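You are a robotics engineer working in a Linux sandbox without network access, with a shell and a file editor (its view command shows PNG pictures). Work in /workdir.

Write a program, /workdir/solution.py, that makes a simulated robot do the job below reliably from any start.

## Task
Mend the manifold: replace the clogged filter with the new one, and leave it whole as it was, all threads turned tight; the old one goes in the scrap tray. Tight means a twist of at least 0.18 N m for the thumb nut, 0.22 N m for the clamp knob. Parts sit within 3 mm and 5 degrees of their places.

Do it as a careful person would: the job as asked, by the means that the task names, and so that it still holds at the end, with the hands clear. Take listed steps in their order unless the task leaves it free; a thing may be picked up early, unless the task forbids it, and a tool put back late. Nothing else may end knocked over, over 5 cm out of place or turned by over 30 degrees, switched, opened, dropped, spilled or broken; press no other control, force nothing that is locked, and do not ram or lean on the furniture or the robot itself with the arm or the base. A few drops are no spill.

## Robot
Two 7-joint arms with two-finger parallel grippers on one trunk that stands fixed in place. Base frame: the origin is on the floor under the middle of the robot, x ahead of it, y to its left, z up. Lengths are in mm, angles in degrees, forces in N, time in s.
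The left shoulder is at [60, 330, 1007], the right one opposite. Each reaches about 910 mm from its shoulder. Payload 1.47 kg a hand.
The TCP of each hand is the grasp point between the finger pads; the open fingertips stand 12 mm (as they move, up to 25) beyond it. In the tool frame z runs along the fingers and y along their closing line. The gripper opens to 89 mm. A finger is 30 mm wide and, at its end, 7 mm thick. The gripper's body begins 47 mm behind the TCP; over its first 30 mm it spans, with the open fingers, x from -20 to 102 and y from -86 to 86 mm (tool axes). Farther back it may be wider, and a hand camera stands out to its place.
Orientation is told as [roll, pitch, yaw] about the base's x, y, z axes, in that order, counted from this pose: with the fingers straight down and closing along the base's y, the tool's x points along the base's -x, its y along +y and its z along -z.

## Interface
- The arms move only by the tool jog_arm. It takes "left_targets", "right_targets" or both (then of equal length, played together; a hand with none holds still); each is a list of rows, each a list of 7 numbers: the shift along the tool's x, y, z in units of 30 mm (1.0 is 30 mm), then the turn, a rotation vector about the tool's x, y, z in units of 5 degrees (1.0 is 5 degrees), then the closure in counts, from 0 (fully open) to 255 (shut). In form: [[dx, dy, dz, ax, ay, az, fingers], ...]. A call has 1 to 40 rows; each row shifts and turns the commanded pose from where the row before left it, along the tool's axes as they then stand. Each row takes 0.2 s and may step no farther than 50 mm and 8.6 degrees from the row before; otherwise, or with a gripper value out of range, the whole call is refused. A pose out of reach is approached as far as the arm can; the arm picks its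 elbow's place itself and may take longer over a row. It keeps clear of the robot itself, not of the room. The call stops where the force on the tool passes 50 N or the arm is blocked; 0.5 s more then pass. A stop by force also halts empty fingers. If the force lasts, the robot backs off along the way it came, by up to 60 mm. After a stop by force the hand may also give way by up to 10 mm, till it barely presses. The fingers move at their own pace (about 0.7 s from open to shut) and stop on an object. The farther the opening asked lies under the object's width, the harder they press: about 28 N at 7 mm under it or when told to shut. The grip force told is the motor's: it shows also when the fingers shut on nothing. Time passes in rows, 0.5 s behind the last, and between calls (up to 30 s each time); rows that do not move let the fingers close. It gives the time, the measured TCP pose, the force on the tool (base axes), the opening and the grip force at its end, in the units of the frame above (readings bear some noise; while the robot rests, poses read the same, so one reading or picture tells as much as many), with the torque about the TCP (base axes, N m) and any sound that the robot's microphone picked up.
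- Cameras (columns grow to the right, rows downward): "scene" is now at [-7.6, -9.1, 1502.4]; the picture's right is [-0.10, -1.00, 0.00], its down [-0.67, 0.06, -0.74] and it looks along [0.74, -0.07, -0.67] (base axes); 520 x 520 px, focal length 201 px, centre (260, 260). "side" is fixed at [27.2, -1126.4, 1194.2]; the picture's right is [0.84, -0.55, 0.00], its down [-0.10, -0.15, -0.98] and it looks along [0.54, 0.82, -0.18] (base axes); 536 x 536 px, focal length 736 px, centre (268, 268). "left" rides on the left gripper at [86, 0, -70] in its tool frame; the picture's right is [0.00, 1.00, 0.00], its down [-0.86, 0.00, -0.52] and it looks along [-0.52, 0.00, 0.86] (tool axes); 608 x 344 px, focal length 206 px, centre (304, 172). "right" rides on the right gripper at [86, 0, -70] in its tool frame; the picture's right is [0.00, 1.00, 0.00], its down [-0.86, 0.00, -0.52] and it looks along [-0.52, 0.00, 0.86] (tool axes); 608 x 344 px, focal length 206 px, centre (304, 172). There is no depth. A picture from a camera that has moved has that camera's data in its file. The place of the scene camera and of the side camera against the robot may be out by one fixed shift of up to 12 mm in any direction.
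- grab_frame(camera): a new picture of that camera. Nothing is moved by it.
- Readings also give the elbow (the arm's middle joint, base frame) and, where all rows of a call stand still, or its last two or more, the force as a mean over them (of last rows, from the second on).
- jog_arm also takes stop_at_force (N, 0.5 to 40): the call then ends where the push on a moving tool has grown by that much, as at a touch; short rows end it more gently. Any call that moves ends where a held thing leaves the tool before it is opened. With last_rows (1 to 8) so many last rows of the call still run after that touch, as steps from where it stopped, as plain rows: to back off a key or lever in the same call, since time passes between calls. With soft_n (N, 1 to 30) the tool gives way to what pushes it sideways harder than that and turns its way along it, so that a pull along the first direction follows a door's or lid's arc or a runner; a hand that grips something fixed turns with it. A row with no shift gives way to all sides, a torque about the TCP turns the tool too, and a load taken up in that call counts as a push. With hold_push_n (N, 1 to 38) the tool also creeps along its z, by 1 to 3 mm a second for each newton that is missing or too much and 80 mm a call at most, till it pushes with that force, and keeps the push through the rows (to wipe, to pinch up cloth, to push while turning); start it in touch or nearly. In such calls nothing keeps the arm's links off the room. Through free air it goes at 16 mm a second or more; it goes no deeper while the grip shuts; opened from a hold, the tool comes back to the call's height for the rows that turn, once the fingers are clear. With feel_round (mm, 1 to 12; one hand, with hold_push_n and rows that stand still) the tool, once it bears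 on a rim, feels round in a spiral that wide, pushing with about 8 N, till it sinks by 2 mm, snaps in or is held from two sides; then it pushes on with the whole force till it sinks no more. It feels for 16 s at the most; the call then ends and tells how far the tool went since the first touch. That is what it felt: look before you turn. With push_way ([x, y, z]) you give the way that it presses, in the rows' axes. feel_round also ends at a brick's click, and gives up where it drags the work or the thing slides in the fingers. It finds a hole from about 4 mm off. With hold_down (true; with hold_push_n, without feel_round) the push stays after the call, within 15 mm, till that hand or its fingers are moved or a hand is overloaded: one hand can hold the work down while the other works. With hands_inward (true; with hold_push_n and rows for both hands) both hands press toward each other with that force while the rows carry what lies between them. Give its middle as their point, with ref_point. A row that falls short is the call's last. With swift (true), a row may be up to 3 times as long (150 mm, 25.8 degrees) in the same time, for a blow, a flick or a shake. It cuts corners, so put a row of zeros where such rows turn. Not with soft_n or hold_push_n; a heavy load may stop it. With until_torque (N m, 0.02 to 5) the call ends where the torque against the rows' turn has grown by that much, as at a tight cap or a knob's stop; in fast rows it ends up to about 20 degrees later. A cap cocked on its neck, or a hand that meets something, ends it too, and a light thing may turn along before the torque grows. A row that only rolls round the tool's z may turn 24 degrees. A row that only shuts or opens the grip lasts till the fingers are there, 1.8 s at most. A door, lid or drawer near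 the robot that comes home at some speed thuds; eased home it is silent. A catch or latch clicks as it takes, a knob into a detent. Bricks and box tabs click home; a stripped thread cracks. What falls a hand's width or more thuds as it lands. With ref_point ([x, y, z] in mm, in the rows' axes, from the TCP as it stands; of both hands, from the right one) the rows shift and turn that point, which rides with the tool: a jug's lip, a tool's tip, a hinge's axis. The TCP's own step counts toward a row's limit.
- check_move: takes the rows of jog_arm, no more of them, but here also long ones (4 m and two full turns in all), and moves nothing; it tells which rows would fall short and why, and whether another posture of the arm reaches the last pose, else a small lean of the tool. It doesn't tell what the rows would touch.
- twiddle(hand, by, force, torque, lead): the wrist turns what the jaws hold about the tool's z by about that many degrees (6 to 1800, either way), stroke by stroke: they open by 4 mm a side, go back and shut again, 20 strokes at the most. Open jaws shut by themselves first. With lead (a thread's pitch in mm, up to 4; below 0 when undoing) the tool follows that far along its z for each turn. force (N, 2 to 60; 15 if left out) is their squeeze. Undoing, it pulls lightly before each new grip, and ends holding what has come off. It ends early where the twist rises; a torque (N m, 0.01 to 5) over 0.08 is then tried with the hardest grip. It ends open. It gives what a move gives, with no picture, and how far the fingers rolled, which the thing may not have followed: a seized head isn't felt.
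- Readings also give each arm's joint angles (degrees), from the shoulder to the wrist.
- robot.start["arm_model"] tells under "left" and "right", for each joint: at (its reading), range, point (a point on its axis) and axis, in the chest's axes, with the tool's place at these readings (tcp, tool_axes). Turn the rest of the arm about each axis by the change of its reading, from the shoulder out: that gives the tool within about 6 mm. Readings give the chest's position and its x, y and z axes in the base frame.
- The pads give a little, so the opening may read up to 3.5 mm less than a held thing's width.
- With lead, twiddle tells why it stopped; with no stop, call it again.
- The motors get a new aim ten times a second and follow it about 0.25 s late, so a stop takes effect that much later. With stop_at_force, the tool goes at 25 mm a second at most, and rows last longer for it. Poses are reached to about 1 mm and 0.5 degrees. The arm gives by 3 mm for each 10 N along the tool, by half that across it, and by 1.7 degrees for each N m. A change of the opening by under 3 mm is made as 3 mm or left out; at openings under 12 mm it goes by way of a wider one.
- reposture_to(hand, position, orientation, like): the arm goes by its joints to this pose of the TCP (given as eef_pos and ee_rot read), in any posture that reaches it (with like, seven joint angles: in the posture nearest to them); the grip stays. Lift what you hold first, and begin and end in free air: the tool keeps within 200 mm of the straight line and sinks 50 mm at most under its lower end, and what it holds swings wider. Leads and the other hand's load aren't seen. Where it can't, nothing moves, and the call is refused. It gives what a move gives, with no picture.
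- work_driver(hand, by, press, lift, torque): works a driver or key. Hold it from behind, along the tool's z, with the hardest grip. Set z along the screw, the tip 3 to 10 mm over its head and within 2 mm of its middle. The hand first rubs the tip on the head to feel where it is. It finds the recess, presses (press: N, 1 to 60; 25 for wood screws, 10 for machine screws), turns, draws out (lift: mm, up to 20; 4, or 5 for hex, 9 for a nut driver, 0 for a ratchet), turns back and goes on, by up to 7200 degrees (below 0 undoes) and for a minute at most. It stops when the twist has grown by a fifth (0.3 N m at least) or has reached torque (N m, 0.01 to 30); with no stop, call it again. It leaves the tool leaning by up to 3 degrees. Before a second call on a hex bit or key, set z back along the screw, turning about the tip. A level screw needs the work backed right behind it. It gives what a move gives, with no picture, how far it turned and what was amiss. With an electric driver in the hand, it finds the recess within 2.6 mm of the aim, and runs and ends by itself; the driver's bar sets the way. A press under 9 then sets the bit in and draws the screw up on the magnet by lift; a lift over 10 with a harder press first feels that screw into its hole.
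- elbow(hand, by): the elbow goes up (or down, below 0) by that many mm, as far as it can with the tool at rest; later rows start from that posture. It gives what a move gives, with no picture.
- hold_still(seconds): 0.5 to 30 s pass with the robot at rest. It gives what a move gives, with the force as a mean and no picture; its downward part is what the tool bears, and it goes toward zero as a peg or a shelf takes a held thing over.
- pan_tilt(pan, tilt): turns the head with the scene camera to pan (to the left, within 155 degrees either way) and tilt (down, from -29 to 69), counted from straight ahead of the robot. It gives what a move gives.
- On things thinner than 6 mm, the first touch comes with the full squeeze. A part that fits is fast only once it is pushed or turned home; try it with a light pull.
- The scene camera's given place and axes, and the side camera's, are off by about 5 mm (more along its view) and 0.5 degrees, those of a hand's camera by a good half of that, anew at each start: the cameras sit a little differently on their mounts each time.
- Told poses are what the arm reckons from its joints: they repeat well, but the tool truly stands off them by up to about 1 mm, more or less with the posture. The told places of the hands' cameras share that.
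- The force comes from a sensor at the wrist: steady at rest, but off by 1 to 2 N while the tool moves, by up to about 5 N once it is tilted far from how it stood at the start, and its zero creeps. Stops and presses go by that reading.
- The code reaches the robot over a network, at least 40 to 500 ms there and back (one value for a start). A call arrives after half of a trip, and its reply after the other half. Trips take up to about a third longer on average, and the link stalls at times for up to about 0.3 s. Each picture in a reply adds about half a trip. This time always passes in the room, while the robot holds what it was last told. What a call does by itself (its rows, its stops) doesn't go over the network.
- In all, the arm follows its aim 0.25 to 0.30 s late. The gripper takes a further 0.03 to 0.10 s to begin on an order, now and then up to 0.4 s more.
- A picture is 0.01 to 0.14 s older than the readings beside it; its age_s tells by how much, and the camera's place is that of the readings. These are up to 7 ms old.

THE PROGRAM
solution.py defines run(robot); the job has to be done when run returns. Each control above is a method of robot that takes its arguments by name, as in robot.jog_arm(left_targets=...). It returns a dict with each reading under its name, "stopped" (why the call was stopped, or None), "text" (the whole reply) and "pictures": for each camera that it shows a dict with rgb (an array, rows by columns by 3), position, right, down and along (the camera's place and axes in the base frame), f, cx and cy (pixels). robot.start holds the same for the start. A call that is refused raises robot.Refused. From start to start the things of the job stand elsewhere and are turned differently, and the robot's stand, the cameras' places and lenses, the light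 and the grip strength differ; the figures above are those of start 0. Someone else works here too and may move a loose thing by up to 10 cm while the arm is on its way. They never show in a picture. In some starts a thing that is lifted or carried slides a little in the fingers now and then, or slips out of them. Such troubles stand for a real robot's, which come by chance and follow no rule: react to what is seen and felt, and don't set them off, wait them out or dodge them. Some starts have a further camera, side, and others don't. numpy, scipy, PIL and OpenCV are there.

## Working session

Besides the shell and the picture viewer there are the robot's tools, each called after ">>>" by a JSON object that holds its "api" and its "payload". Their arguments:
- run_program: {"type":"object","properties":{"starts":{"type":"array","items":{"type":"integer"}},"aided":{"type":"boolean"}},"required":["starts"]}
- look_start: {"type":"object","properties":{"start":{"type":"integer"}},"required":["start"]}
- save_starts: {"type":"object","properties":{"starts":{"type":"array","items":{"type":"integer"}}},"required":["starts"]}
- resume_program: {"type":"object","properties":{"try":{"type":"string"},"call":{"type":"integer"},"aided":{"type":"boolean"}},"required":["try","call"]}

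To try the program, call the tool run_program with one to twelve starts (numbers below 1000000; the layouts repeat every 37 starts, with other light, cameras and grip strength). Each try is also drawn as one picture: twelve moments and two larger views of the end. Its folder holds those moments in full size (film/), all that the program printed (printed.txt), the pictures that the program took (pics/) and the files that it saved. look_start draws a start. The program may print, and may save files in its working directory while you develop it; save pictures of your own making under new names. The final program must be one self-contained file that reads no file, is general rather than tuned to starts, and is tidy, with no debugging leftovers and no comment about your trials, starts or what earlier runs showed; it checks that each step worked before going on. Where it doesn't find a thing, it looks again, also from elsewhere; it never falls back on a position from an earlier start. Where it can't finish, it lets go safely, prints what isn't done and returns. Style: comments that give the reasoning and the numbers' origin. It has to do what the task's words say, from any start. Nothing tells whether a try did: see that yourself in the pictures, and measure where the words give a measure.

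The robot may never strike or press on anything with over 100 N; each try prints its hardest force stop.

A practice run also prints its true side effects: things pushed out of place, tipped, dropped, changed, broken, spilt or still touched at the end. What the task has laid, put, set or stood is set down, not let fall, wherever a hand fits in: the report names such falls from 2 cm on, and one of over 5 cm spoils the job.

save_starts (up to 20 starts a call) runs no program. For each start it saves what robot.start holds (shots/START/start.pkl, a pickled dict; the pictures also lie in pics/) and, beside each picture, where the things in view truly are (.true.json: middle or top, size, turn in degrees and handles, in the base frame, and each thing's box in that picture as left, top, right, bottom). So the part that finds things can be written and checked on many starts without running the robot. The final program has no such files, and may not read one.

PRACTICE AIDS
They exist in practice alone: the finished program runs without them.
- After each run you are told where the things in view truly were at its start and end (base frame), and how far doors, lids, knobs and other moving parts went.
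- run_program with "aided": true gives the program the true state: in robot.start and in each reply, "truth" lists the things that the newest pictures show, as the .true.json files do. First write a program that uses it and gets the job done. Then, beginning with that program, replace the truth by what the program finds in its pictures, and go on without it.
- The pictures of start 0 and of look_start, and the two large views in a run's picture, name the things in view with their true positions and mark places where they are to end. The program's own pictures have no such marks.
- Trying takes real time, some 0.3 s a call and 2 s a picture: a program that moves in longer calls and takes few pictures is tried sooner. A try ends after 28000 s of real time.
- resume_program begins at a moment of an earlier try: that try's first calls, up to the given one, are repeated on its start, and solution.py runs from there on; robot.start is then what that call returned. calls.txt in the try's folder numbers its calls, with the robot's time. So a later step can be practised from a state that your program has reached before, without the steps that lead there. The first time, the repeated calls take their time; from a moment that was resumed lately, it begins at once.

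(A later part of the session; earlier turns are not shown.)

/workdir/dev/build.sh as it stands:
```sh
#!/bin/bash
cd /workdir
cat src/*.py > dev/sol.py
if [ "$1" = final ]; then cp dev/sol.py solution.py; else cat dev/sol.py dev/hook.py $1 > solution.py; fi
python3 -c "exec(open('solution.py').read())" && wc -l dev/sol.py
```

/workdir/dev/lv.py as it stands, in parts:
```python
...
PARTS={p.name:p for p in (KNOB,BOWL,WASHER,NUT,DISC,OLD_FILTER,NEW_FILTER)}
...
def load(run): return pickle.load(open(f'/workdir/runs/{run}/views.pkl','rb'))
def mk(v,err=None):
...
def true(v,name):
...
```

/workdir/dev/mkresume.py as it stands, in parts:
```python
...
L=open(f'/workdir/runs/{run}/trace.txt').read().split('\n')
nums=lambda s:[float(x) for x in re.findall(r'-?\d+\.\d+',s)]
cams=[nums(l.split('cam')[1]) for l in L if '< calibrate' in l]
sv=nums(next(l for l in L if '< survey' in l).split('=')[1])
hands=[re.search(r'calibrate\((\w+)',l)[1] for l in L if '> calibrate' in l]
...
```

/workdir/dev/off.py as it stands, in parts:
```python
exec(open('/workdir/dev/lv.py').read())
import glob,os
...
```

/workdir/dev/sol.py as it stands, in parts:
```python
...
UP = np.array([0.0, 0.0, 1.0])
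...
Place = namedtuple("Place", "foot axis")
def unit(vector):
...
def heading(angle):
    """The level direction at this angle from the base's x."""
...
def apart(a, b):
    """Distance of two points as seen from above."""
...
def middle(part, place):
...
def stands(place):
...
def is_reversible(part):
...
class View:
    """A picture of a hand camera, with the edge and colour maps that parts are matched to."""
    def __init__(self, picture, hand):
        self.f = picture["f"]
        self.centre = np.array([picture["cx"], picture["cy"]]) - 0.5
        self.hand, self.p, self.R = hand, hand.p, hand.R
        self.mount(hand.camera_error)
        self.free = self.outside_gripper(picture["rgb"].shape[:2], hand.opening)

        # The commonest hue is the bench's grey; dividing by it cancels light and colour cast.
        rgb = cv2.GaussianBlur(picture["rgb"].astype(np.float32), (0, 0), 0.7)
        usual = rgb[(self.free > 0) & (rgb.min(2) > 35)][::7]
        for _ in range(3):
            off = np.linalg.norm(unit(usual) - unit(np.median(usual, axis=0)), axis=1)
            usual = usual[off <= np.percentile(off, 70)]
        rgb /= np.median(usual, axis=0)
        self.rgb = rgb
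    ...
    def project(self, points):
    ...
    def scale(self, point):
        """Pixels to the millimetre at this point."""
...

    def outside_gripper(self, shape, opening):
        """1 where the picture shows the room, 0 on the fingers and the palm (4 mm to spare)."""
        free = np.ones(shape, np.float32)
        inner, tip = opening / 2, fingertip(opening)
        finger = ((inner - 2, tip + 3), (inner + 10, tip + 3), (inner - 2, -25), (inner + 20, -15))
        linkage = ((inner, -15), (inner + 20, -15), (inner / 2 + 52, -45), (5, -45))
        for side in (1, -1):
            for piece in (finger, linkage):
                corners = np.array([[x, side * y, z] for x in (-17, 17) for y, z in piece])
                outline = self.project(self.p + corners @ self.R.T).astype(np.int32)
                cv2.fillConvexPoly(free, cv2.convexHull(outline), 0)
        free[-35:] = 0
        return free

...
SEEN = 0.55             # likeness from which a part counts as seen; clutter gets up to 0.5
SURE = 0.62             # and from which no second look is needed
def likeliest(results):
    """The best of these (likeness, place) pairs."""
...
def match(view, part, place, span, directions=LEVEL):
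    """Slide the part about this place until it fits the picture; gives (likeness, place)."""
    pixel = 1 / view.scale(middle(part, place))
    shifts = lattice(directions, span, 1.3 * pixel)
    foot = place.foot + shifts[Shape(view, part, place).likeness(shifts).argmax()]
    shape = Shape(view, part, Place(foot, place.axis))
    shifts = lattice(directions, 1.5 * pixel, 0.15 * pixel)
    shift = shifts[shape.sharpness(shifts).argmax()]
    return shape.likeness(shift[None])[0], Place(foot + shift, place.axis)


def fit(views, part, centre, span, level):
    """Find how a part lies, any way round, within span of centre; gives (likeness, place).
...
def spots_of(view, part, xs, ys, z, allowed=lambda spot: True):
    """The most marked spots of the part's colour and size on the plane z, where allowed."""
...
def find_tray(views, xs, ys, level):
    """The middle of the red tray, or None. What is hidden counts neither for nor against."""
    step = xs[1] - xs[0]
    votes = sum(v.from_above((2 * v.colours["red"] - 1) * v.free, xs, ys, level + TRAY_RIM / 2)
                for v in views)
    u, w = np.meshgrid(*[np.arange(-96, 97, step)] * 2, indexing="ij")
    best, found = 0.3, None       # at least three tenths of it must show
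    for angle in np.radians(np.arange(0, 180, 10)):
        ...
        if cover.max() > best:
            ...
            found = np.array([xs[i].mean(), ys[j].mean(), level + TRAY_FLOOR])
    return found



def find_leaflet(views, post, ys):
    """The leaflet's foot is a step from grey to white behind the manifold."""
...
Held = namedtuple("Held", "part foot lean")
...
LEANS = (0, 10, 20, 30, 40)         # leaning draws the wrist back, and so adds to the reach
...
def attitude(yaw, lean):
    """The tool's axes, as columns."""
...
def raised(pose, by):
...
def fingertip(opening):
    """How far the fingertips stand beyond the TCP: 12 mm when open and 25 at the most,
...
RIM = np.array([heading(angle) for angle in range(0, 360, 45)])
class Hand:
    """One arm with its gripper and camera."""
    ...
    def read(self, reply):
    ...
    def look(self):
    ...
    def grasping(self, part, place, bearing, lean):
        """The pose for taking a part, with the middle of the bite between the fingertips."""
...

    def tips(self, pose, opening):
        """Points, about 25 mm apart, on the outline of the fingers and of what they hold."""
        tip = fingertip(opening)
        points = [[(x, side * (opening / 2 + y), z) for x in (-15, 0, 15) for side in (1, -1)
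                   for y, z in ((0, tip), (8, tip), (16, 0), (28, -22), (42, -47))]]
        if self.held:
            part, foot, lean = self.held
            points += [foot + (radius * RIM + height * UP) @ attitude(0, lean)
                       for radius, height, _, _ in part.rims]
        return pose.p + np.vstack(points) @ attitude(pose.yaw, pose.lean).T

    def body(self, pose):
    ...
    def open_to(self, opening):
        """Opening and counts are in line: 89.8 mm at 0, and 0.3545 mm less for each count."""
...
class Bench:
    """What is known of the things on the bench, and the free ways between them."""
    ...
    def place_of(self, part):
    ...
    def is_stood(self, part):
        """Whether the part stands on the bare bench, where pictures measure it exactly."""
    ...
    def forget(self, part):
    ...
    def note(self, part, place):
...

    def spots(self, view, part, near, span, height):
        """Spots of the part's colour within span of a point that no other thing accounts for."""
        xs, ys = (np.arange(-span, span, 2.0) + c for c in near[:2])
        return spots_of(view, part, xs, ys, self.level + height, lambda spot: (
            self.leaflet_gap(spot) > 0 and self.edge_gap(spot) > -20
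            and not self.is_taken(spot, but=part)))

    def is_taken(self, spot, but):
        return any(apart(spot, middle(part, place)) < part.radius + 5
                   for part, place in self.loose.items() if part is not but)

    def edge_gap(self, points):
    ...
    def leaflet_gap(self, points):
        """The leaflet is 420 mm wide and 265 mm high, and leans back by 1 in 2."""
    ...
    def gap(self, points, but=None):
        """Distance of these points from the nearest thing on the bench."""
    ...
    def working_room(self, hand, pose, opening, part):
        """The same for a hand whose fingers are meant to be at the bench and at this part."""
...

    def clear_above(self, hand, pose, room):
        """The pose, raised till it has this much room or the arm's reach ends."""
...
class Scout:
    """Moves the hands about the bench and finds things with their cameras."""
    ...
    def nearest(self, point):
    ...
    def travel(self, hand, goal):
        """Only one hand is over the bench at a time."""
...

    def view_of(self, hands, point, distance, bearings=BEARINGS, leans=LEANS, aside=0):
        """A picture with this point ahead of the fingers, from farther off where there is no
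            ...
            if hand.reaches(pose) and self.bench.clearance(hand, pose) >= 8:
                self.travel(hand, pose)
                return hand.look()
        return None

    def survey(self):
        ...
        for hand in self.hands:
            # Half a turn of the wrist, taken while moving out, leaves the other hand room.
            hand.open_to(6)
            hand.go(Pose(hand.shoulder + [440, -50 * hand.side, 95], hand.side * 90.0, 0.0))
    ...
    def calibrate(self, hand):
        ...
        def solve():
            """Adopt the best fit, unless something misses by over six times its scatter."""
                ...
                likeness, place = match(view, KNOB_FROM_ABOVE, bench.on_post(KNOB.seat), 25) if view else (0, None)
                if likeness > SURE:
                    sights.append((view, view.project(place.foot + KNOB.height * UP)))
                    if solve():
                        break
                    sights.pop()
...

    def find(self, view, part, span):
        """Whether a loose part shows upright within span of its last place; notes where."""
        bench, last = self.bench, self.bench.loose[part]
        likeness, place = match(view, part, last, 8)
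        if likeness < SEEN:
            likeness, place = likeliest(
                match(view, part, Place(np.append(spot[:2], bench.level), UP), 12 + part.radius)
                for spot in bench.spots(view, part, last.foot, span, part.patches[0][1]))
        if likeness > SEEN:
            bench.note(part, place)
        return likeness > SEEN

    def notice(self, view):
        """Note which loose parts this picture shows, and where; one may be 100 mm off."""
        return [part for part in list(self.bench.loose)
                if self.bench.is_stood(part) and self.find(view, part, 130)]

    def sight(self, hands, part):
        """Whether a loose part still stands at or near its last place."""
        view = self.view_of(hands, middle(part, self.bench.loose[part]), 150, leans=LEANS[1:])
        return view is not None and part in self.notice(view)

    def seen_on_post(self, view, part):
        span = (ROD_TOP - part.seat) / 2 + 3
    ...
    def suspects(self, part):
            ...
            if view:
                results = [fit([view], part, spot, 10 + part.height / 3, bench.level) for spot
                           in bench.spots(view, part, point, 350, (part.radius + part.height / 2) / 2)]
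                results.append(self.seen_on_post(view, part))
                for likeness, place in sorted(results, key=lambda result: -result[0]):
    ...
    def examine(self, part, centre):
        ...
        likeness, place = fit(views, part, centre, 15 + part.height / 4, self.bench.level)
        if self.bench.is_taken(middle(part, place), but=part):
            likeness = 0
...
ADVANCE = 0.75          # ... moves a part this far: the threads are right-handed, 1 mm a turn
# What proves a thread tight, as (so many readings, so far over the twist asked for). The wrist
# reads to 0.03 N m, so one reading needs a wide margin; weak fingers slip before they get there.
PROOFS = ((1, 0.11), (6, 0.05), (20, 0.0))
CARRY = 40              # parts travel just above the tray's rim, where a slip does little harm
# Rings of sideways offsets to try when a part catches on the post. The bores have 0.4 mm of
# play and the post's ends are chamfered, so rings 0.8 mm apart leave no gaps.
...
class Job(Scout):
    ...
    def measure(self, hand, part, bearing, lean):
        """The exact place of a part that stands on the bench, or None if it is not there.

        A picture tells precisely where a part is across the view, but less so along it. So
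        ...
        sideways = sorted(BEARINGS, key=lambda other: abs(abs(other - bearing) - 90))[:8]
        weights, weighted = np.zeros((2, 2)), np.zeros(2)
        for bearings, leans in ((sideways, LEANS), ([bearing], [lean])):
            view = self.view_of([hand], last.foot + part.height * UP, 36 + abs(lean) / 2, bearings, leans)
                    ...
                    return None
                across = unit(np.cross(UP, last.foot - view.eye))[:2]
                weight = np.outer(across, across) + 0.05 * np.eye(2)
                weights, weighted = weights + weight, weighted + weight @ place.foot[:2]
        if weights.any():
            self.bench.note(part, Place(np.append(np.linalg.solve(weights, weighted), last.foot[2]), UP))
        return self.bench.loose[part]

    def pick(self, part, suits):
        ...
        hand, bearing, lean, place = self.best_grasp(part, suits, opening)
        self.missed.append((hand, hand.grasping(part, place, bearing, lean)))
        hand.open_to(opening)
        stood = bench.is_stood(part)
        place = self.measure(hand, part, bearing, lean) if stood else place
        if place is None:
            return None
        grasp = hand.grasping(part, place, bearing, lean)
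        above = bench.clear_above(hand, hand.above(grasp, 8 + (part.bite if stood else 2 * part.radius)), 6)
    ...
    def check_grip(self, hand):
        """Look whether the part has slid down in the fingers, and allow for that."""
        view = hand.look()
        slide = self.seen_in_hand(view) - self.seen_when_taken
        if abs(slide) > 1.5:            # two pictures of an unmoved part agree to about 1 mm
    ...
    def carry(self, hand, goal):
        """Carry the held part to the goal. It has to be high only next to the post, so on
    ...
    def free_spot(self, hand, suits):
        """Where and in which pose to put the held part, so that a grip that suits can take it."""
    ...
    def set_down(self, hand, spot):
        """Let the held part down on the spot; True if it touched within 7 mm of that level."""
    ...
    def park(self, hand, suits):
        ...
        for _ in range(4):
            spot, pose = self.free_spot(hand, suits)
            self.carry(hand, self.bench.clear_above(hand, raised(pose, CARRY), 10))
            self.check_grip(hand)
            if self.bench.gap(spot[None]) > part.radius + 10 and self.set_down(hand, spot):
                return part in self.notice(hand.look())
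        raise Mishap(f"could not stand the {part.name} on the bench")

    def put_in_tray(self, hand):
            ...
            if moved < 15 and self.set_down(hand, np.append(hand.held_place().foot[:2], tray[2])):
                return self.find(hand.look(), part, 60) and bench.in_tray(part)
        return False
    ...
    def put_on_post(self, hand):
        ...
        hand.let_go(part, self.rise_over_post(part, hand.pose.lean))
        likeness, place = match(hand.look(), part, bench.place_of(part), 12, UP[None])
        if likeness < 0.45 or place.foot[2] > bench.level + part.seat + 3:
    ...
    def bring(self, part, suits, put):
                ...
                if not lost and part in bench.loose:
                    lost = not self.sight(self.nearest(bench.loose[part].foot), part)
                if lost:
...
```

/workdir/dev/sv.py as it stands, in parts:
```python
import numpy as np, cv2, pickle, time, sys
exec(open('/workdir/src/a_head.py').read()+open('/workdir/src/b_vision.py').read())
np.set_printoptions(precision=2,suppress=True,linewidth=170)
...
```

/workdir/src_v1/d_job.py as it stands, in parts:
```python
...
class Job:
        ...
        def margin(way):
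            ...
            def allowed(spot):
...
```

```bash
cd /workdir; cat dev/mv.py; python3 dev/mv.py '0[12]?' 2>&1 | tail -30; ls runs | awk -F_ '{print $1}' | uniq -c | head -30 | tr '\n' ' '
```

```text
import sys,re,glob,numpy as np
for d in sorted(glob.glob(f'/workdir/runs/{sys.argv[1]}_*')):
    try: L=open(d+'/trace.txt').read().split('\n')
    except: continue
    last={}
    for l in L:
        m=re.search(r'grip\(\w+,([a-z ]+),',l)
        if m: last.pop(m[1],None)
        m=re.search(r'#(\d+) +TRUTH ([a-z ]+) \[(.*)\] tilt (.*)',l)
        if m:
            c=np.array(eval(m[3])); o=last.get(m[2])
            if o is not None and o[0][2]<790 and c[2]<790 and abs(o[0][2]-c[2])<25 and (np.linalg.norm(c-o[0])>2.5 or o[1]!=m[4]): print(d.split('/')[-1],'#'+m[1],m[2],o,c,m[4])
            last[m[2]]=(c,m[4])
014_start13 #139 fiber washer (array([613., 182., 742.]), '0') [610. 180. 742.] 0
014_start13 #139 clamp knob (array([751., 234., 752.]), '180') [760. 230. 752.] 180
014_start13 #139 scrap (array([653., 340., 744.]), 'None') [652. 375. 744.] None
014_start13 #139 scrap tray (array([653., 340., 755.]), '0') [652. 375. 755.] 0
014_start13 #252 end disc (array([618., -46., 743.]), '0') [620. -36. 743.] 0
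014_start4 #109 clamp knob (array([ 205., -207.,   15.]), '52') [ 204. -207.   15.] 53
020_start23 #429 filter bowl (array([ 580., -470.,  787.]), '0') [ 641. -421.  787.] 0
020_start24 #463 fiber washer (array([ 670., -200.,  742.]), '0') [ 763. -197.  742.] 0
020_start27 #251 end disc (array([708., 121., 783.]), '1') [740. 160. 783.] 0
020_start27 #497 clamp knob (array([580., 139., 752.]), '0') [628. 165. 752.] 0
020_start27 #504 clamp knob (array([628., 165., 752.]), '0') [619. 170. 755.] 53
      1 003       1 004       1 005       1 006       1 007       1 008       1 009       1 010       8 011       2 012      12 013       8 014       1 015       4 016       1 017       1 018       1 019      12 020       1 021       1 022       1 023       1 024       1 025       1 026       1 027       1 028       1 029       1 030       1 031       1 032 
```

```bash
cd /workdir; for a in "23 415 432" "24 452 468" "27 488 508"; do set -- $a; echo "== $1"; awk -v a=$2 -v b=$3 '{n=substr($2,2)+0; if (n>=a && n<=b) print}' runs/020_start$1/trace.txt | grep -v "go(" | cut -c1-170 | head -32; done
```

```text
== 23
  747.7 #415     roll(right,-1.50) = True err [-0.20 0.30 -0.10] z 881.8 yaw -268 F [-0.10 0.10 1.00] M 0.230 w 25.3 g 26.7
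  748.8 #416     roll(right,-1.50) = True err [-0.20 0.30 -0.10] z 881.8 yaw -270 F [0.00 0.00 0.90] M 0.240 w 25.3 g 26.5
  749.8 #417     roll(right,-1.50) = True err [-0.20 0.20 -0.10] z 881.8 yaw -271 F [-0.80 0.20 1.40] M 0.220 w 25.3 g 26.6
  750.9 #418     roll(right,-1.50) = True err [-0.20 0.20 -0.10] z 881.8 yaw -273 F [0.30 0.20 0.80] M 0.210 w 25.3 g 26.0
  751.9 #419     roll(right,-1.50) = True err [-0.20 0.20 -0.10] z 881.8 yaw -274 F [-1.00 -0.10 1.40] M 0.300 w 25.3 g 27.0
  751.9 #419    < screw_tight = True 
  751.9 #419   < thread_on = True 
  754.8 #422     TRUTH thumb nut [640.0, -50.0, 859.0] tilt 0
  754.8 #422   view62 right
  754.8 #422     match view62 thumb nut 0.62 at [639.78 -49.90 852.04] axis [0.00 0.00 1.00] moved [0.00 0.00 -2.27]
  754.8 #422  < put_on_post = True 
  754.8 #422 > bring(filter bowl,fn,fn)
  754.8 #422  > sight((right,left),filter bowl)
  760.7 #426   view63 right
  760.7 #426     match view63 filter bowl 0.92 at [580.30 -470.17 740.31] axis [0.00 0.00 1.00] moved [1.50 0.00 0.00]
  760.7 #426     match view63 fiber washer 0.75 at [581.91 -320.27 740.31] axis [0.00 0.00 1.00] moved [3.28 -0.64 0.00]
  760.7 #426  < sight = True 
  760.7 #426  > pick(filter bowl,fn)
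  760.7 #426   > best_grasp(filter bowl,fn,71.00)
  760.7 #426   < best_grasp = (right,180,0,([580.30 -470.17 740.31],[0.00 0.00 1.00])) 
  762.2 #427   > measure(right,filter bowl,180,0)
  765.5 #429      TRUTH filter bowl [641.0, -421.0, 787.0] tilt 0
  765.5 #429    view64 right
  765.5 #429      match view64 filter bowl 0.00 at [571.68 -480.76 740.31] axis [0.00 0.00 1.00] moved [-8.61 -10.59 0.00]
  765.5 #429  > locate(filter bowl)
  767.6 #431   > examine(filter bowl,[580.30 -470.17 787.31])
== 24
 1002.7 #452   < thread_on = True 
 1007.0 #455     TRUTH filter bowl [640.0, -50.0, 831.0] tilt 0
 1007.0 #455   view71 right
 1007.0 #455     match view71 filter bowl 0.64 at [639.88 -49.87 784.53] axis [0.00 0.00 1.00] moved [0.00 0.00 0.19]
 1007.0 #455  < put_on_post = True 
 1007.0 #455 > bring(fiber washer,fn,fn)
 1007.0 #455  > sight((right,left),fiber washer)
 1013.3 #459   view72 right
 1013.3 #459     match view72 clamp knob 0.52 at [638.92 -96.82 740.34] axis [0.00 0.00 1.00] moved [15.52 -12.66 0.00]
 1013.3 #459     match view72 fiber washer 0.91 at [670.56 -199.84 740.34] axis [0.00 0.00 1.00] moved [-0.29 1.00 0.00]
 1013.3 #459  < sight = True 
 1013.3 #459  > pick(fiber washer,fn)
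 1013.3 #459   > best_grasp(fiber washer,fn,42)
 1013.3 #459   < best_grasp = (right,180,0,([670.56 -199.84 740.34],[0.00 0.00 1.00])) 
 1015.7 #460   > measure(right,fiber washer,180,0)
 1021.1 #463      TRUTH fiber washer [763.0, -197.0, 742.0] tilt 0
 1021.1 #463    view73 right
 1021.1 #463      match view73 fiber washer 0.00 at [661.15 -208.18 740.34] axis [0.00 0.00 1.00] moved [-9.41 -8.34 0.00]
 1021.1 #463  > locate(fiber washer)
 1024.8 #465   > examine(fiber washer,[670.56 -199.84 742.34])
== 27
  908.5 #490    view81 right
  908.5 #490      fit (view80,view81) fiber washer from [640.26 -35.20 742.22]: 0.18 middle [639.14 -57.05 756.53] axis [0.00 0.00 1.00]
  908.5 #490      match view80 fiber washer 0.00 at [640.62 0.46 874.68] axis [0.00 0.00 1.00] moved [0.00 0.00 -12.04]
  908.5 #490      match view81 fiber washer 0.00 at [640.62 0.46 874.75] axis [0.00 0.00 1.00] moved [0.00 0.00 -11.97]
  908.5 #490   < examine = (0.18,([639.14 -57.05 754.53],[0.00 0.00 1.00])) 
  912.9 #493   view82 right
  912.9 #493     fit (view82) fiber washer from [660.26 148.80 746.72]: 0.84 middle [660.45 150.87 742.22] axis [0.00 0.00 1.00]
  912.9 #493     fit (view82) fiber washer from [638.26 62.80 746.72]: 0.55 middle [647.34 54.38 751.22] axis [-0.99 -0.17 0.00]
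  912.9 #493     fit (view82) fiber washer from [640.26 -59.20 746.72]: 0.44 middle [644.31 -49.55 744.72] axis [-0.99 -0.13 0.00]
  912.9 #493     match view82 fiber washer 0.00 at [640.62 0.46 875.93] axis [0.00 0.00 1.00] moved [0.00 0.00 -10.79]
  912.9 #493   > examine(fiber washer,[660.45 150.87 742.22])
  922.5 #497      TRUTH clamp knob [628.0, 165.0, 752.0] tilt 0
  922.5 #497    view83 left
  925.7 #499    view84 left
  925.7 #499      fit (view83,view84) fiber washer from [660.45 150.87 742.22]: 0.94 middle [660.38 150.72 742.22] axis [0.00 0.00 1.00]
  925.7 #499      match view83 fiber washer 0.00 at [640.62 0.46 874.68] axis [0.00 0.00 1.00] moved [0.00 0.00 -12.04]
  925.7 #499      match view84 fiber washer 0.00 at [640.62 0.46 874.63] axis [0.00 0.00 1.00] moved [0.00 0.00 -12.09]
  925.7 #499   < examine = (0.94,([660.38 150.72 740.22],[0.00 0.00 1.00])) 
  925.7 #499  < locate = None loose middle [660.38 150.72 742.22] axis [0.00 0.00 1.00]
  925.7 #499  > pick(fiber washer,fn)
  925.7 #499   > best_grasp(fiber washer,fn,42)
  925.7 #499   < best_grasp = (left,180,0,([660.38 150.72 740.22],[0.00 0.00 1.00])) 
  928.2 #500   > measure(left,fiber washer,180,0)
  934.8 #504      TRUTH clamp knob [619.0, 170.0, 755.0] tilt 53
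  934.8 #504    view85 left
  934.8 #504      match view85 fiber washer 0.87 at [661.12 150.69 740.22] axis [0.00 0.00 1.00] moved [0.74 -0.03 0.00]
  941.7 #508    view86 left
  941.7 #508      match view86 fiber washer 0.92 at [660.12 150.18 740.22] axis [0.00 0.00 1.00] moved [-0.26 -0.55 0.00]
  941.7 #508   < measure = ([660.89 150.01 740.22],[0.00 0.00 1.00]) 
```

```bash
cd /workdir; cp -r src src_v2; python3 - <<'EOF'
import re
def sub(f, a, b, n=1):
    s = open(f).read(); assert s.count(a) >= 1, (f, a); assert n != 1 or s.count(a) == 1, (f, a, s.count(a)); open(f, 'w').write(s.replace(a, b))
V, H, B, S, J = ('src/%s.py' % n for n in ('b_vision', 'c_hand', 'd_bench', 'e_scout', 'f_job'))
sub(V, '''        self.free = self.outside_gripper(picture["rgb"].shape[:2], hand.opening)
''', '''        self.free = self.outside_hand(picture["rgb"].shape[:2])
        self.shows = []             # the loose parts that have been seen standing in it
''')
sub(V, '''    def outside_gripper(self, shape, opening):
        """1 where the picture shows the room, 0 on the fingers and the palm (4 mm to spare)."""
        free = np.ones(shape, np.float32)
        inner, tip = opening / 2, fingertip(opening)
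''', '''    def outside_hand(self, shape):
        """1 where the picture shows the room; 0 on the palm, the fingers and what they hold."""
        inner, tip = self.hand.opening / 2, fingertip(self.hand.opening)
''')
sub(V, '''        for side in (1, -1):
            for piece in (finger, linkage):
                corners = np.array([[x, side * y, z] for x in (-17, 17) for y, z in piece])
                outline = self.project(self.p + corners @ self.R.T).astype(np.int32)
                cv2.fillConvexPoly(free, cv2.convexHull(outline), 0)
''', '''        pieces = [np.array([[x, side * y, z] for x in (-17, 17) for y, z in piece])
                  for side in (1, -1) for piece in (finger, linkage)]
        free = np.ones(shape, np.float32)
        for corners in pieces + self.hand.load(spare=3):
            outline = self.project(self.p + corners @ self.R.T).astype(np.int32)
            cv2.fillConvexPoly(free, cv2.convexHull(outline), 0)
''')
sub(V, '''    return found



def find_leaflet''', '''    return found


def find_leaflet''')
sub(H, '''    def tips(self, pose, opening):
        """Points, about 25 mm apart, on the outline of the fingers and of what they hold."""
        tip = fingertip(opening)
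        points = [[(x, side * (opening / 2 + y), z) for x in (-15, 0, 15) for side in (1, -1)
                   for y, z in ((0, tip), (8, tip), (16, 0), (28, -22), (42, -47))]]
        if self.held:
            part, foot, lean = self.held
            points += [foot + (radius * RIM + height * UP) @ attitude(0, lean)
                       for radius, height, _, _ in part.rims]
        return pose.p + np.vstack(points) @ attitude(pose.yaw, pose.lean).T
''', '''    def load(self, spare=0):
        """What the fingers hold (one part or none), as points on its rims in the tool's axes."""
        if not self.held:
            return []
        part, foot, lean = self.held
        rims = [(radius + spare) * RIM + height * UP for radius, height, _, _ in part.rims]
        return [foot + np.vstack(rims) @ attitude(0, lean)]

    def tips(self, pose, opening):
        """Points, about 25 mm apart, on the outline of the fingers and of what they hold."""
        tip = fingertip(opening)
        fingers = [(x, side * (opening / 2 + y), z) for x in (-15, 0, 15) for side in (1, -1)
                   for y, z in ((0, tip), (8, tip), (16, 0), (28, -22), (42, -47))]
        return pose.p + np.vstack([fingers, *self.load()]) @ attitude(pose.yaw, pose.lean).T
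''')
sub(B, '''    def spots(self, view, part, near, span, height):
        """Spots of the part's colour within span of a point that no other thing accounts for."""
        xs, ys = (np.arange(-span, span, 2.0) + c for c in near[:2])
        return spots_of(view, part, xs, ys, self.level + height, lambda spot: (
            self.leaflet_gap(spot) > 0 and self.edge_gap(spot) > -20
            and not self.is_taken(spot, but=part)))

    def is_taken(self, spot, but):
        return any(apart(spot, middle(part, place)) < part.radius + 5
                   for part, place in self.loose.items() if part is not but)
''', '''    def spots(self, view, part, near, span, height, allowed):
        """The allowed spots of the part's colour over the bench, within span of a point."""
        xs, ys = (np.arange(-span, span, 2.0) + c for c in near[:2])
        return spots_of(view, part, xs, ys, self.level + height, lambda spot: (
            self.leaflet_gap(spot) > 0 and self.edge_gap(spot) > -20 and allowed(spot)))

    def is_vacant(self, spot, but):
        return all(apart(spot, middle(part, place)) > part.radius + 5
                   for part, place in self.loose.items() if part is not but)

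    def is_in_sight(self, spot, view, but):
        """Whether the camera's line to this spot passes clear of all other things."""
        return self.gap(np.linspace(spot, view.eye, 40), but) > 0
''')
sub(S, '''                self.travel(hand, pose)
                return hand.look()
''', '''                self.travel(hand, pose)
                return self.look(hand)
''')
sub(S, '''    def find(self, view, part, span):
        """Whether a loose part shows upright within span of its last place; notes where."""
        bench, last = self.bench, self.bench.loose[part]
        likeness, place = match(view, part, last, 8)
        if likeness < SEEN:
            likeness, place = likeliest(
                match(view, part, Place(np.append(spot[:2], bench.level), UP), 12 + part.radius)
                for spot in bench.spots(view, part, last.foot, span, part.patches[0][1]))
        if likeness > SEEN:
            bench.note(part, place)
        return likeness > SEEN

    def notice(self, view):
        """Note which loose parts this picture shows, and where; one may be 100 mm off."""
        return [part for part in list(self.bench.loose)
                if self.bench.is_stood(part) and self.find(view, part, 130)]

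    def sight(self, hands, part):
        """Whether a loose part still stands at or near its last place."""
        view = self.view_of(hands, middle(part, self.bench.loose[part]), 150, leans=LEANS[1:])
        return view is not None and part in self.notice(view)
''', '''    def find(self, view, part):
        """Whether a loose part shows upright, at its last place or moved; notes where."""
        bench, last = self.bench, self.bench.loose[part]
        likeness, place = match(view, part, last, 8)
        if likeness < SEEN:
            # Someone may have moved it by 100 mm. Or else it is merely hidden, so nothing is
            # taken for it that could be a bit of another thing, such as a red port cap.
            spots = bench.spots(view, part, last.foot, 130, part.patches[0][1],
                                lambda spot: bench.is_in_sight(spot, view, but=part))
            likeness, place = likeliest(
                match(view, part, Place(np.append(spot[:2], bench.level), UP), 12 + part.radius)
                for spot in spots)
            if likeness < SURE:
                return False
        bench.note(part, place)
        return True

    def sight(self, part):
        """Whether a loose part still stands at or near its last place."""
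        centre = middle(part, self.bench.loose[part])
        view = self.view_of(self.nearest(centre), centre, 150, leans=LEANS[1:])
        return view is not None and part in view.shows
''')
sub(S, '''    def view_of(self, hands''', '''    def look(self, hand):
        """Take a picture, and note from it where the loose parts stand now."""
        view = hand.look()
        view.shows = [part for part in list(self.bench.loose)
                      if self.bench.is_stood(part) and self.find(view, part)]
        return view

    def view_of(self, hands''')
sub(S, '''                results = [fit([view], part, spot, 10 + part.height / 3, bench.level) for spot
                           in bench.spots(view, part, point, 350, (part.radius + part.height / 2) / 2)]
''', '''                spots = bench.spots(view, part, point, 350, (part.radius + part.height / 2) / 2,
                                    lambda spot: bench.is_vacant(spot, but=part))
                results = [fit([view], part, spot, 10 + part.height / 3, bench.level) for spot in spots]
''')
sub(S, '''        if self.bench.is_taken(middle(part, place), but=part):''', '''        if not self.bench.is_vacant(middle(part, place), but=part):''')
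sub(J, '''        view = hand.look()
        slide''', '''        view = self.look(hand)
        slide''')
sub(J, '''        self.notice(view)
        return view
''', '''        return view
''')
sub(J, "return part in self.notice(hand.look())", "return part in self.look(hand).shows")
sub(J, "self.find(hand.look(), part, 60) and", "self.find(self.look(hand), part) and")
sub(J, "lost = not self.sight(self.nearest(bench.loose[part].foot), part)", "lost = not self.sight(part)")
sub(J, "likeness, place = match(hand.look(), part, bench.place_of(part), 12, UP[None])", "likeness, place = match(self.look(hand), part, bench.place_of(part), 12, UP[None])")
EOF
cat dev/lv.py
```

```text
import numpy as np, cv2, pickle, time, sys
exec(open('/workdir/dev/sol.py').read())
np.set_printoptions(precision=2,suppress=True,linewidth=170)
PARTS={p.name:p for p in (KNOB,BOWL,WASHER,NUT,DISC,OLD_FILTER,NEW_FILTER)}
class H: pass
def load(run): return pickle.load(open(f'/workdir/runs/{run}/views.pkl','rb'))
def mk(v,err=None):
    h=H(); h.p,h.R,h.opening,h.camera_at,h.camera_axes=v['p'],v['R'],v['opening'],v['at'],v['axes']; h.camera_error=v['err'] if err is None else err
    return View(v['pic'],h)
def true(v,name):
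    for t in v['truth'] or []:
        if t['name']==name: return t
```

```bash
cd /workdir; dev/build.sh; python3 - <<'EOF'
s=open('dev/lv.py').read()
s=s.replace("class H: pass","class H: load=Hand.load").replace("    return View(v['pic'],h)","    h.held=v['held'] and Held(PARTS[v['held'][0]],v['held'][1],v['held'][2])\n    return View(v['pic'],h)")
open('dev/lv.py','w').write(s)
EOF
cat > dev/t_notice.py <<'EOF'
exec(open('/workdir/dev/lv.py').read())
import re,glob,os
nums=lambda s:[float(x) for x in re.findall(r'-?\d+\.\d+',s)]
rng=np.random.default_rng(0); hit=[];t0=time.time();nv=0
for d in sys.argv[1:]:
    V=load(d); L=open(f'runs/{d}/trace.txt').read().split('\n')
    a=np.array(nums(next(l for l in L if '< survey' in l).split('=')[1])); known={}
    for i,v in enumerate(V):
        for t in v['truth'] or []: known[t['name']]=t
        if not v['stack'] or v['stack'][0].startswith('survey'): continue
        b=Bench(a[:3],a[3:6].copy(),(a[6:9],a[9:12]),(a[12:15],a[15:18]))
        for n,p in PARTS.items():
            if v['held'] and v['held'][0]==n: b.forget(p); continue
            if n in known:
                c=np.array(known[n]['centre'],float); f=c-p.height/2*UP
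                if apart(c,b.post)<5: b.forget(p); b.stack[p]=p.seat
                elif known[n]['tilt']<3 or (known[n]['tilt']>177 and is_reversible(p)): b.note(p,Place(np.append(f[:2],b.level if f[2]<742.5 else b.tray[2]),UP))
                else: b.forget(p)
        s=Scout.__new__(Scout); s.bench=b; view=mk(v); nv+=1
        for p in list(b.loose):
            if not b.is_stood(p): continue
            last=b.loose[p]; ok=s.find(view,p); off=apart(b.loose[p].foot,last.foot)
            if ok and off>9: print(d,i,v['stack'][-1],'FALSE',p.name,last.foot,b.loose[p].foot,round(match(view,p,b.loose[p],1)[0],2))
            if ok and off<9:
                b.loose[p]=Place(last.foot+rng.uniform(40,100)*heading(rng.uniform(0,360)),UP)
                ok2=s.find(view,p); hit.append((p.name,ok2 and apart(b.loose[p].foot,last.foot)<9))
            b.loose[p]=last
for n in PARTS: print(n,sum(h for m,h in hit if m==n),'/',sum(m==n for m,h in hit),end='; ')
print(nv,time.time()-t0)
EOF
(python3 dev/t_notice.py 020_start{23,24,25,26,27,28} > /tmp/a.txt 2>&1 &  python3 dev/t_notice.py 020_start{29,30,31,32,33,35} > /tmp/b.txt 2>&1; wait); cat /tmp/a.txt /tmp/b.txt | cut -c1-200
```

```text
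1486 dev/sol.py
020_start28 56 put_on_post: FALSE filter bowl [580.   380.   739.74] [577.89 389.01 739.74] 0.6
clamp knob 176 / 214; filter bowl 79 / 95; fiber washer 242 / 250; thumb nut 124 / 141; end disc 76 / 81; clogged filter 8 / 8; new filter 94 / 99; 517 65.73991107940674
020_start29 42 measure:new filter FALSE end disc [ 740.   -500.    739.91] [ 743.12 -511.31  739.91] 0.56
Traceback (most recent call last):
  File "/workdir/dev/t_notice.py", line 22, in <module>
    last=b.loose[p]; ok=s.find(view,p); off=apart(b.loose[p].foot,last.foot)
                        ~~~~~~^^^^^^^^
  File "<string>", line 1005, in find
  File "<string>", line 290, in likeliest
  File "<string>", line 1006, in <genexpr>
  File "<string>", line 297, in match
  File "<string>", line 265, in likeness
  File "<string>", line 260, in edges
  File "<string>", line 146, in sample
cv2.error: OpenCV(4.12.0) /io/opencv/modules/imgproc/src/imgwarp.cpp:1713: error: (-215:Assertion failed) dst.cols < SHRT_MAX && dst.rows < SHRT_MAX && src.cols < SHRT_MAX && src.rows < SHRT_MAX in fu
```

```bash
cd /workdir; cat > dev/ed.py <<'EOF'
def sub(f, a, b, n=1):
    s = open(f).read(); assert s.count(a) >= 1, (f, a); assert n != 1 or s.count(a) == 1, (f, a, s.count(a)); open(f, 'w').write(s.replace(a, b))
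A, V, H, B, S, J = ('/workdir/src/%s.py' % n for n in ('a_head', 'b_vision', 'c_hand', 'd_bench', 'e_scout', 'f_job'))
EOF
python3 - <<'EOF'
exec(open('/workdir/dev/ed.py').read())
sub(V, '''    pixel = 1 / view.scale(middle(part, place))
''', '''    # Search by pixels, or more coarsely where these would be too many for one table.
    pixel = max(1 / view.scale(middle(part, place)), span / 60)
''')
sub(S, '''        likeness, place = match(view, part, last, 8)
        if likeness < SEEN:
            # Someone''', '''        there, place = match(view, part, last, 8)
        likeness = there
        if there < SEEN:
            # Someone''')
sub(S, '''            if likeness < SURE:
                return False
        bench.note(part, place)
        return True
''', '''        if likeness > SURE:
            bench.note(part, place)
        return there > SEEN or likeness > SURE
''')
EOF
dev/build.sh; (python3 dev/t_notice.py 020_start{23,27,28} 016_start{0,19,22} > /tmp/a.txt 2>&1 &  python3 dev/t_notice.py 020_start{29,30,31,32,33,35} > /tmp/b.txt 2>&1; wait); cat /tmp/a.txt /tmp/b.txt | cut -c1-200
cat > dev/t_meas.py <<'EOF'
exec(open('/workdir/dev/lv.py').read())
t0=time.time();n=0
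for d in sys.argv[1:]:
    V=load(d); out=[]
    for i,(v,w) in enumerate(zip(V,V[1:])):
        if v['stack'] and v['stack'][-1].startswith('measure') and w['stack']==v['stack'] and v['matches'] and w['matches']:
            p=PARTS[v['stack'][-1].split(':')[1]]; m1,m2=v['matches'][0],w['matches'][0]; last=Place(*m1[1]); t=true(w,p.name)
            l,pl=fit([mk(w),mk(v)],p,middle(p,last),8,last.foot[2]); n+=1
            out.append(f"{p.name.split()[1][:4]} t{t['tilt']} {m1[4]:.2f} {m2[4]:.2f} d{apart(m1[5][0],m2[5][0]):.1f} fit {l:.2f} {'' if stands(pl) else pl.axis}")
    print(d[-2:],' | '.join(out))
print(n,time.time()-t0)
EOF
(python3 dev/t_meas.py 020_start{23,24,25,26,27,28} > /tmp/a.txt 2>&1 &  python3 dev/t_meas.py 020_start{29,30,31,32,33,35} > /tmp/b.txt 2>&1; wait); cat /tmp/a.txt /tmp/b.txt
```

```text
1487 dev/sol.py
clamp knob 176 / 206; filter bowl 79 / 96; fiber washer 237 / 242; thumb nut 119 / 126; end disc 70 / 73; clogged filter 4 / 4; new filter 67 / 76; 464 64.15075182914734
clamp knob 176 / 204; filter bowl 67 / 84; fiber washer 201 / 205; thumb nut 92 / 97; end disc 63 / 66; clogged filter 7 / 7; new filter 90 / 96; 412 60.36238694190979
23 filt t0 0.87 0.86 d1.0 fit 0.86  | filt t0 0.80 0.85 d0.9 fit 0.83  | disc t0 0.78 0.81 d1.2 fit 0.79  | nut t0 0.89 0.81 d1.1 fit 0.85  | bowl t0 0.85 0.88 d0.8 fit 0.87  | wash t0 0.82 0.86 d0.9 fit 0.85  | knob t0 0.94 0.81 d0.5 fit 0.87 
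24 filt t0 0.98 0.97 d0.6 fit 0.97  | filt t0 0.87 0.85 d0.5 fit 0.86  | disc t0 0.81 0.81 d0.4 fit 0.81  | nut t0 0.66 0.80 d0.4 fit 0.73  | bowl t0 0.88 0.90 d0.5 fit 0.89  | wash t0 0.90 0.91 d1.0 fit 0.91  | knob t0 0.76 0.85 d0.6 fit 0.81 
25 filt t0 0.86 0.87 d0.7 fit 0.86  | disc t0 0.65 0.98 d0.5 fit 0.80  | disc t0 0.64 0.98 d0.7 fit 0.79  | nut t0 0.81 0.93 d0.4 fit 0.87  | bowl t0 0.84 0.91 d0.9 fit 0.88  | bowl t0 0.88 0.89 d0.8 fit 0.88  | wash t0 0.82 0.83 d0.7 fit 0.83  | knob t0 0.90 0.68 d0.5 fit 0.78 
26 filt t0 0.89 0.88 d0.7 fit 0.88  | filt t0 0.90 0.92 d0.8 fit 0.91  | disc t0 0.63 0.96 d1.1 fit 0.78  | nut t0 0.90 0.93 d0.7 fit 0.93  | bowl t0 0.78 0.86 d0.9 fit 0.82  | wash t0 0.94 0.94 d0.5 fit 0.94  | knob t0 0.89 0.86 d0.4 fit 0.87 
27 disc t0 0.79 0.85 d0.6 fit 0.82  | filt t0 0.88 0.85 d1.2 fit 0.87  | disc t0 0.93 0.73 d0.9 fit 0.82  | nut t0 0.93 0.94 d0.2 fit 0.93  | bowl t0 0.86 0.91 d0.7 fit 0.88  | wash t0 0.87 0.92 d1.1 fit 0.89  | knob t53 0.62 0.80 d2.5 fit 0.90 [ 0.73 -0.29  0.62] | knob t0 0.81 0.94 d0.2 fit 0.87  | knob t0 0.89 0.94 d0.2 fit 0.92 
28 disc t0 0.94 0.81 d0.5 fit 0.88  | nut t0 0.90 0.94 d0.5 fit 0.92  | bowl t0 0.85 0.89 d0.4 fit 0.87  | wash t0 0.92 0.93 d0.5 fit 0.92  | knob t0 0.92 0.86 d0.3 fit 0.89 
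43 32.89263391494751
29 filt t0 0.87 0.79 d0.6 fit 0.83  | disc t0 0.76 0.92 d1.2 fit 0.83  | nut t0 0.85 0.97 d0.6 fit 0.91  | bowl t0 0.83 0.86 d1.1 fit 0.85  | wash t0 0.94 0.93 d0.8 fit 0.93  | knob t0 0.81 0.87 d0.4 fit 0.84 
30 filt t0 0.82 0.91 d0.4 fit 0.86  | filt t0 0.82 0.85 d2.1 fit 0.84  | disc t0 0.73 0.83 d0.8 fit 0.78  | nut t0 0.93 0.96 d0.1 fit 0.94  | bowl t0 0.71 0.86 d0.5 fit 0.78  | wash t0 0.88 0.91 d0.9 fit 0.89  | knob t0 0.94 0.82 d0.2 fit 0.88 
31 filt t0 0.83 0.86 d1.5 fit 0.84  | disc t0 0.92 0.81 d1.4 fit 0.86  | nut t0 0.85 0.91 d1.0 fit 0.88  | bowl t0 0.76 0.89 d0.7 fit 0.82  | wash t0 0.88 0.87 d1.0 fit 0.89  | knob t0 0.81 0.85 d0.3 fit 0.83 
32 filt t0 0.84 0.86 d0.9 fit 0.85  | disc t0 0.84 0.93 d0.8 fit 0.89  | nut t0 0.93 0.97 d0.9 fit 0.96  | bowl t0 0.85 0.88 d0.9 fit 0.86  | wash t0 0.87 0.91 d1.1 fit 0.89  | knob t0 0.94 0.81 d0.2 fit 0.87 
33 filt t0 0.83 0.85 d0.3 fit 0.84  | disc t0 0.78 0.82 d0.4 fit 0.80  | nut t0 0.96 0.96 d1.0 fit 0.96  | bowl t0 0.81 0.85 d1.0 fit 0.83  | wash t0 0.93 0.94 d0.5 fit 0.94  | knob t0 0.77 0.86 d0.5 fit 0.81 
35 filt t0 0.85 0.82 d0.7 fit 0.83  | disc t0 0.98 0.74 d0.9 fit 0.85  | nut t0 0.96 0.80 d1.0 fit 0.88  | bowl t0 0.82 0.91 d1.0 fit 0.86  | wash t0 0.89 0.89 d0.7 fit 0.89  | knob t0 0.94 0.79 d0.2 fit 0.86 
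37 27.631108283996582
```

```bash
cd /workdir; python3 - <<'EOF'
exec(open('/workdir/dev/ed.py').read())
sub(J, '''        """The exact place of a part that stands on the bench, or None if it is not there.
''', '''        """The exact place of a part that stands on the bench, or None if it does not.
''')
sub(J, '''        weights, weighted = np.zeros((2, 2)), np.zeros(2)
''', '''        views, weights, weighted = [], np.zeros((2, 2)), np.zeros(2)
''')
sub(J, '''                across = unit(np.cross(UP, last.foot - view.eye))[:2]
''', '''                views.insert(0, view)
                across = unit(np.cross(UP, last.foot - view.eye))[:2]
''')
sub(J, '''        if weights.any():
            self.bench.note(part, Place(np.append(np.linalg.solve(weights, weighted), last.foot[2]), UP))
        return self.bench.loose[part]
''', '''        if not views:
            return last
        # A knob that has tipped toward the camera looks much like one that stands.
        _, place = fit(views, part, middle(part, last), 8, last.foot[2])
        if stands(place):
            place = Place(np.append(np.linalg.solve(weights, weighted), last.foot[2]), UP)
        self.bench.note(part, place)
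        return place if stands(place) else None
''')
sub(J, '''        self.missed.append((hand, hand.grasping(part, place, bearing, lean)))
        hand.open_to(opening)
        stood = bench.is_stood(part)
        place = self.measure(hand, part, bearing, lean) if stood else place
        if place is None:
            return None
''', '''        grasp, stood = hand.grasping(part, place, bearing, lean), bench.is_stood(part)
        self.missed.append((hand, grasp))
        still_free = bench.watch(hand, grasp, opening, part)
        hand.open_to(opening)
        place = self.measure(hand, part, bearing, lean) if stood else place
        if place is None or not still_free():
            return None
''')
sub(J, '''            spot, pose = self.free_spot(hand, suits)
            self.carry(hand, self.bench.clear_above(hand, raised(pose, CARRY), 10))
            self.check_grip(hand)
            if self.bench.gap(spot[None]) > part.radius + 10 and self.set_down(hand, spot):
''', '''            spot, pose = self.free_spot(hand, suits)
            still_free = self.bench.watch(hand, pose, hand.opening + 20, None)
            self.carry(hand, self.bench.clear_above(hand, raised(pose, CARRY), 10))
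            self.check_grip(hand)
            if still_free() and self.bench.gap(spot[None]) > part.radius + 10 and self.set_down(hand, spot):
''')
sub(B, '''    def clear_above(self''', '''    def watch(self, hand, pose, opening, part):
        """Gives a test of whether this pose still has its room, after later pictures may have
        shown something moved. A thing's place is seen to 3 mm, and 5 mm of room will do."""
        least = min(self.working_room(hand, pose, opening, part) - 3, 5)
        return lambda: self.working_room(hand, pose, opening, part) > least

    def clear_above(self''')
sub(J, '''# What proves a thread tight, as (so many readings, so far over the twist asked for). The wrist
# reads to 0.03 N m, so one reading needs a wide margin; weak fingers slip before they get there.
PROOFS = ((1, 0.11), (6, 0.05), (20, 0.0))
''', '''# What proves a thread tight, as (so many readings, so far over the twist asked for). The wrist
# reads to 0.03 N m and the seat's friction takes up to 0.1, hence the first, wide margin. On
# the small nut the fingers slip at about 0.3 N m; then many lower readings have to do.
PROOFS = ((2, 0.14), (8, 0.07), (20, 0.0))
''')
sub(S, '''            # Half a turn of the wrist, taken while moving out, leaves the other hand room.
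''', '''            # The camera goes to the far side in two quarter turns, each taken while moving
            # out, so that the hands have room for each other.
''')
EOF
python3 - <<'EOF'
import glob
for f in sorted(glob.glob('/workdir/src/*.py')):
    s=open(f).read().strip('\n')+'\n'
    open(f,'w').write(s if 'a_head' in f else '\n\n'+s)
EOF
dev/build.sh; grep -n -B3 -A2 '^# ------' dev/sol.py | head -60
```

```text
1504 dev/sol.py
32-        self.hand, self.part, self.place = hand, part, place
33-
34-
35:# ---------------------------------------------------------------------------------------
36-# The parts. All are round, so a few measures taken from close pictures describe them.
37-#   seat:    height of the foot above the bench when the part is in its place
--
135-    return 180 not in part.rests
136-
137-
138:# ---------------------------------------------------------------------------------------
139-# Seeing
140-
--
427-    return strongest_line(wood - cv2.blur(wood, (1, 11)), xs, ys, 900)
428-
429-
430:# ---------------------------------------------------------------------------------------
431-# Moving
432-
--
695-        self.go(self.above(self.pose, rise), pace=10)
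696-
697-
698:# ---------------------------------------------------------------------------------------
699-# Keeping clear
700-
--
858-        return spots[np.argsort(cost(spots) - 30 * np.minimum(np.min(gaps, 0), 0))]
859-
860-
861:# ---------------------------------------------------------------------------------------
862-# Finding
863-
--
1085-        self.bench.note(part, best[1])
1086-
1087-
1088:# ---------------------------------------------------------------------------------------
1089-# The job
1090-
```

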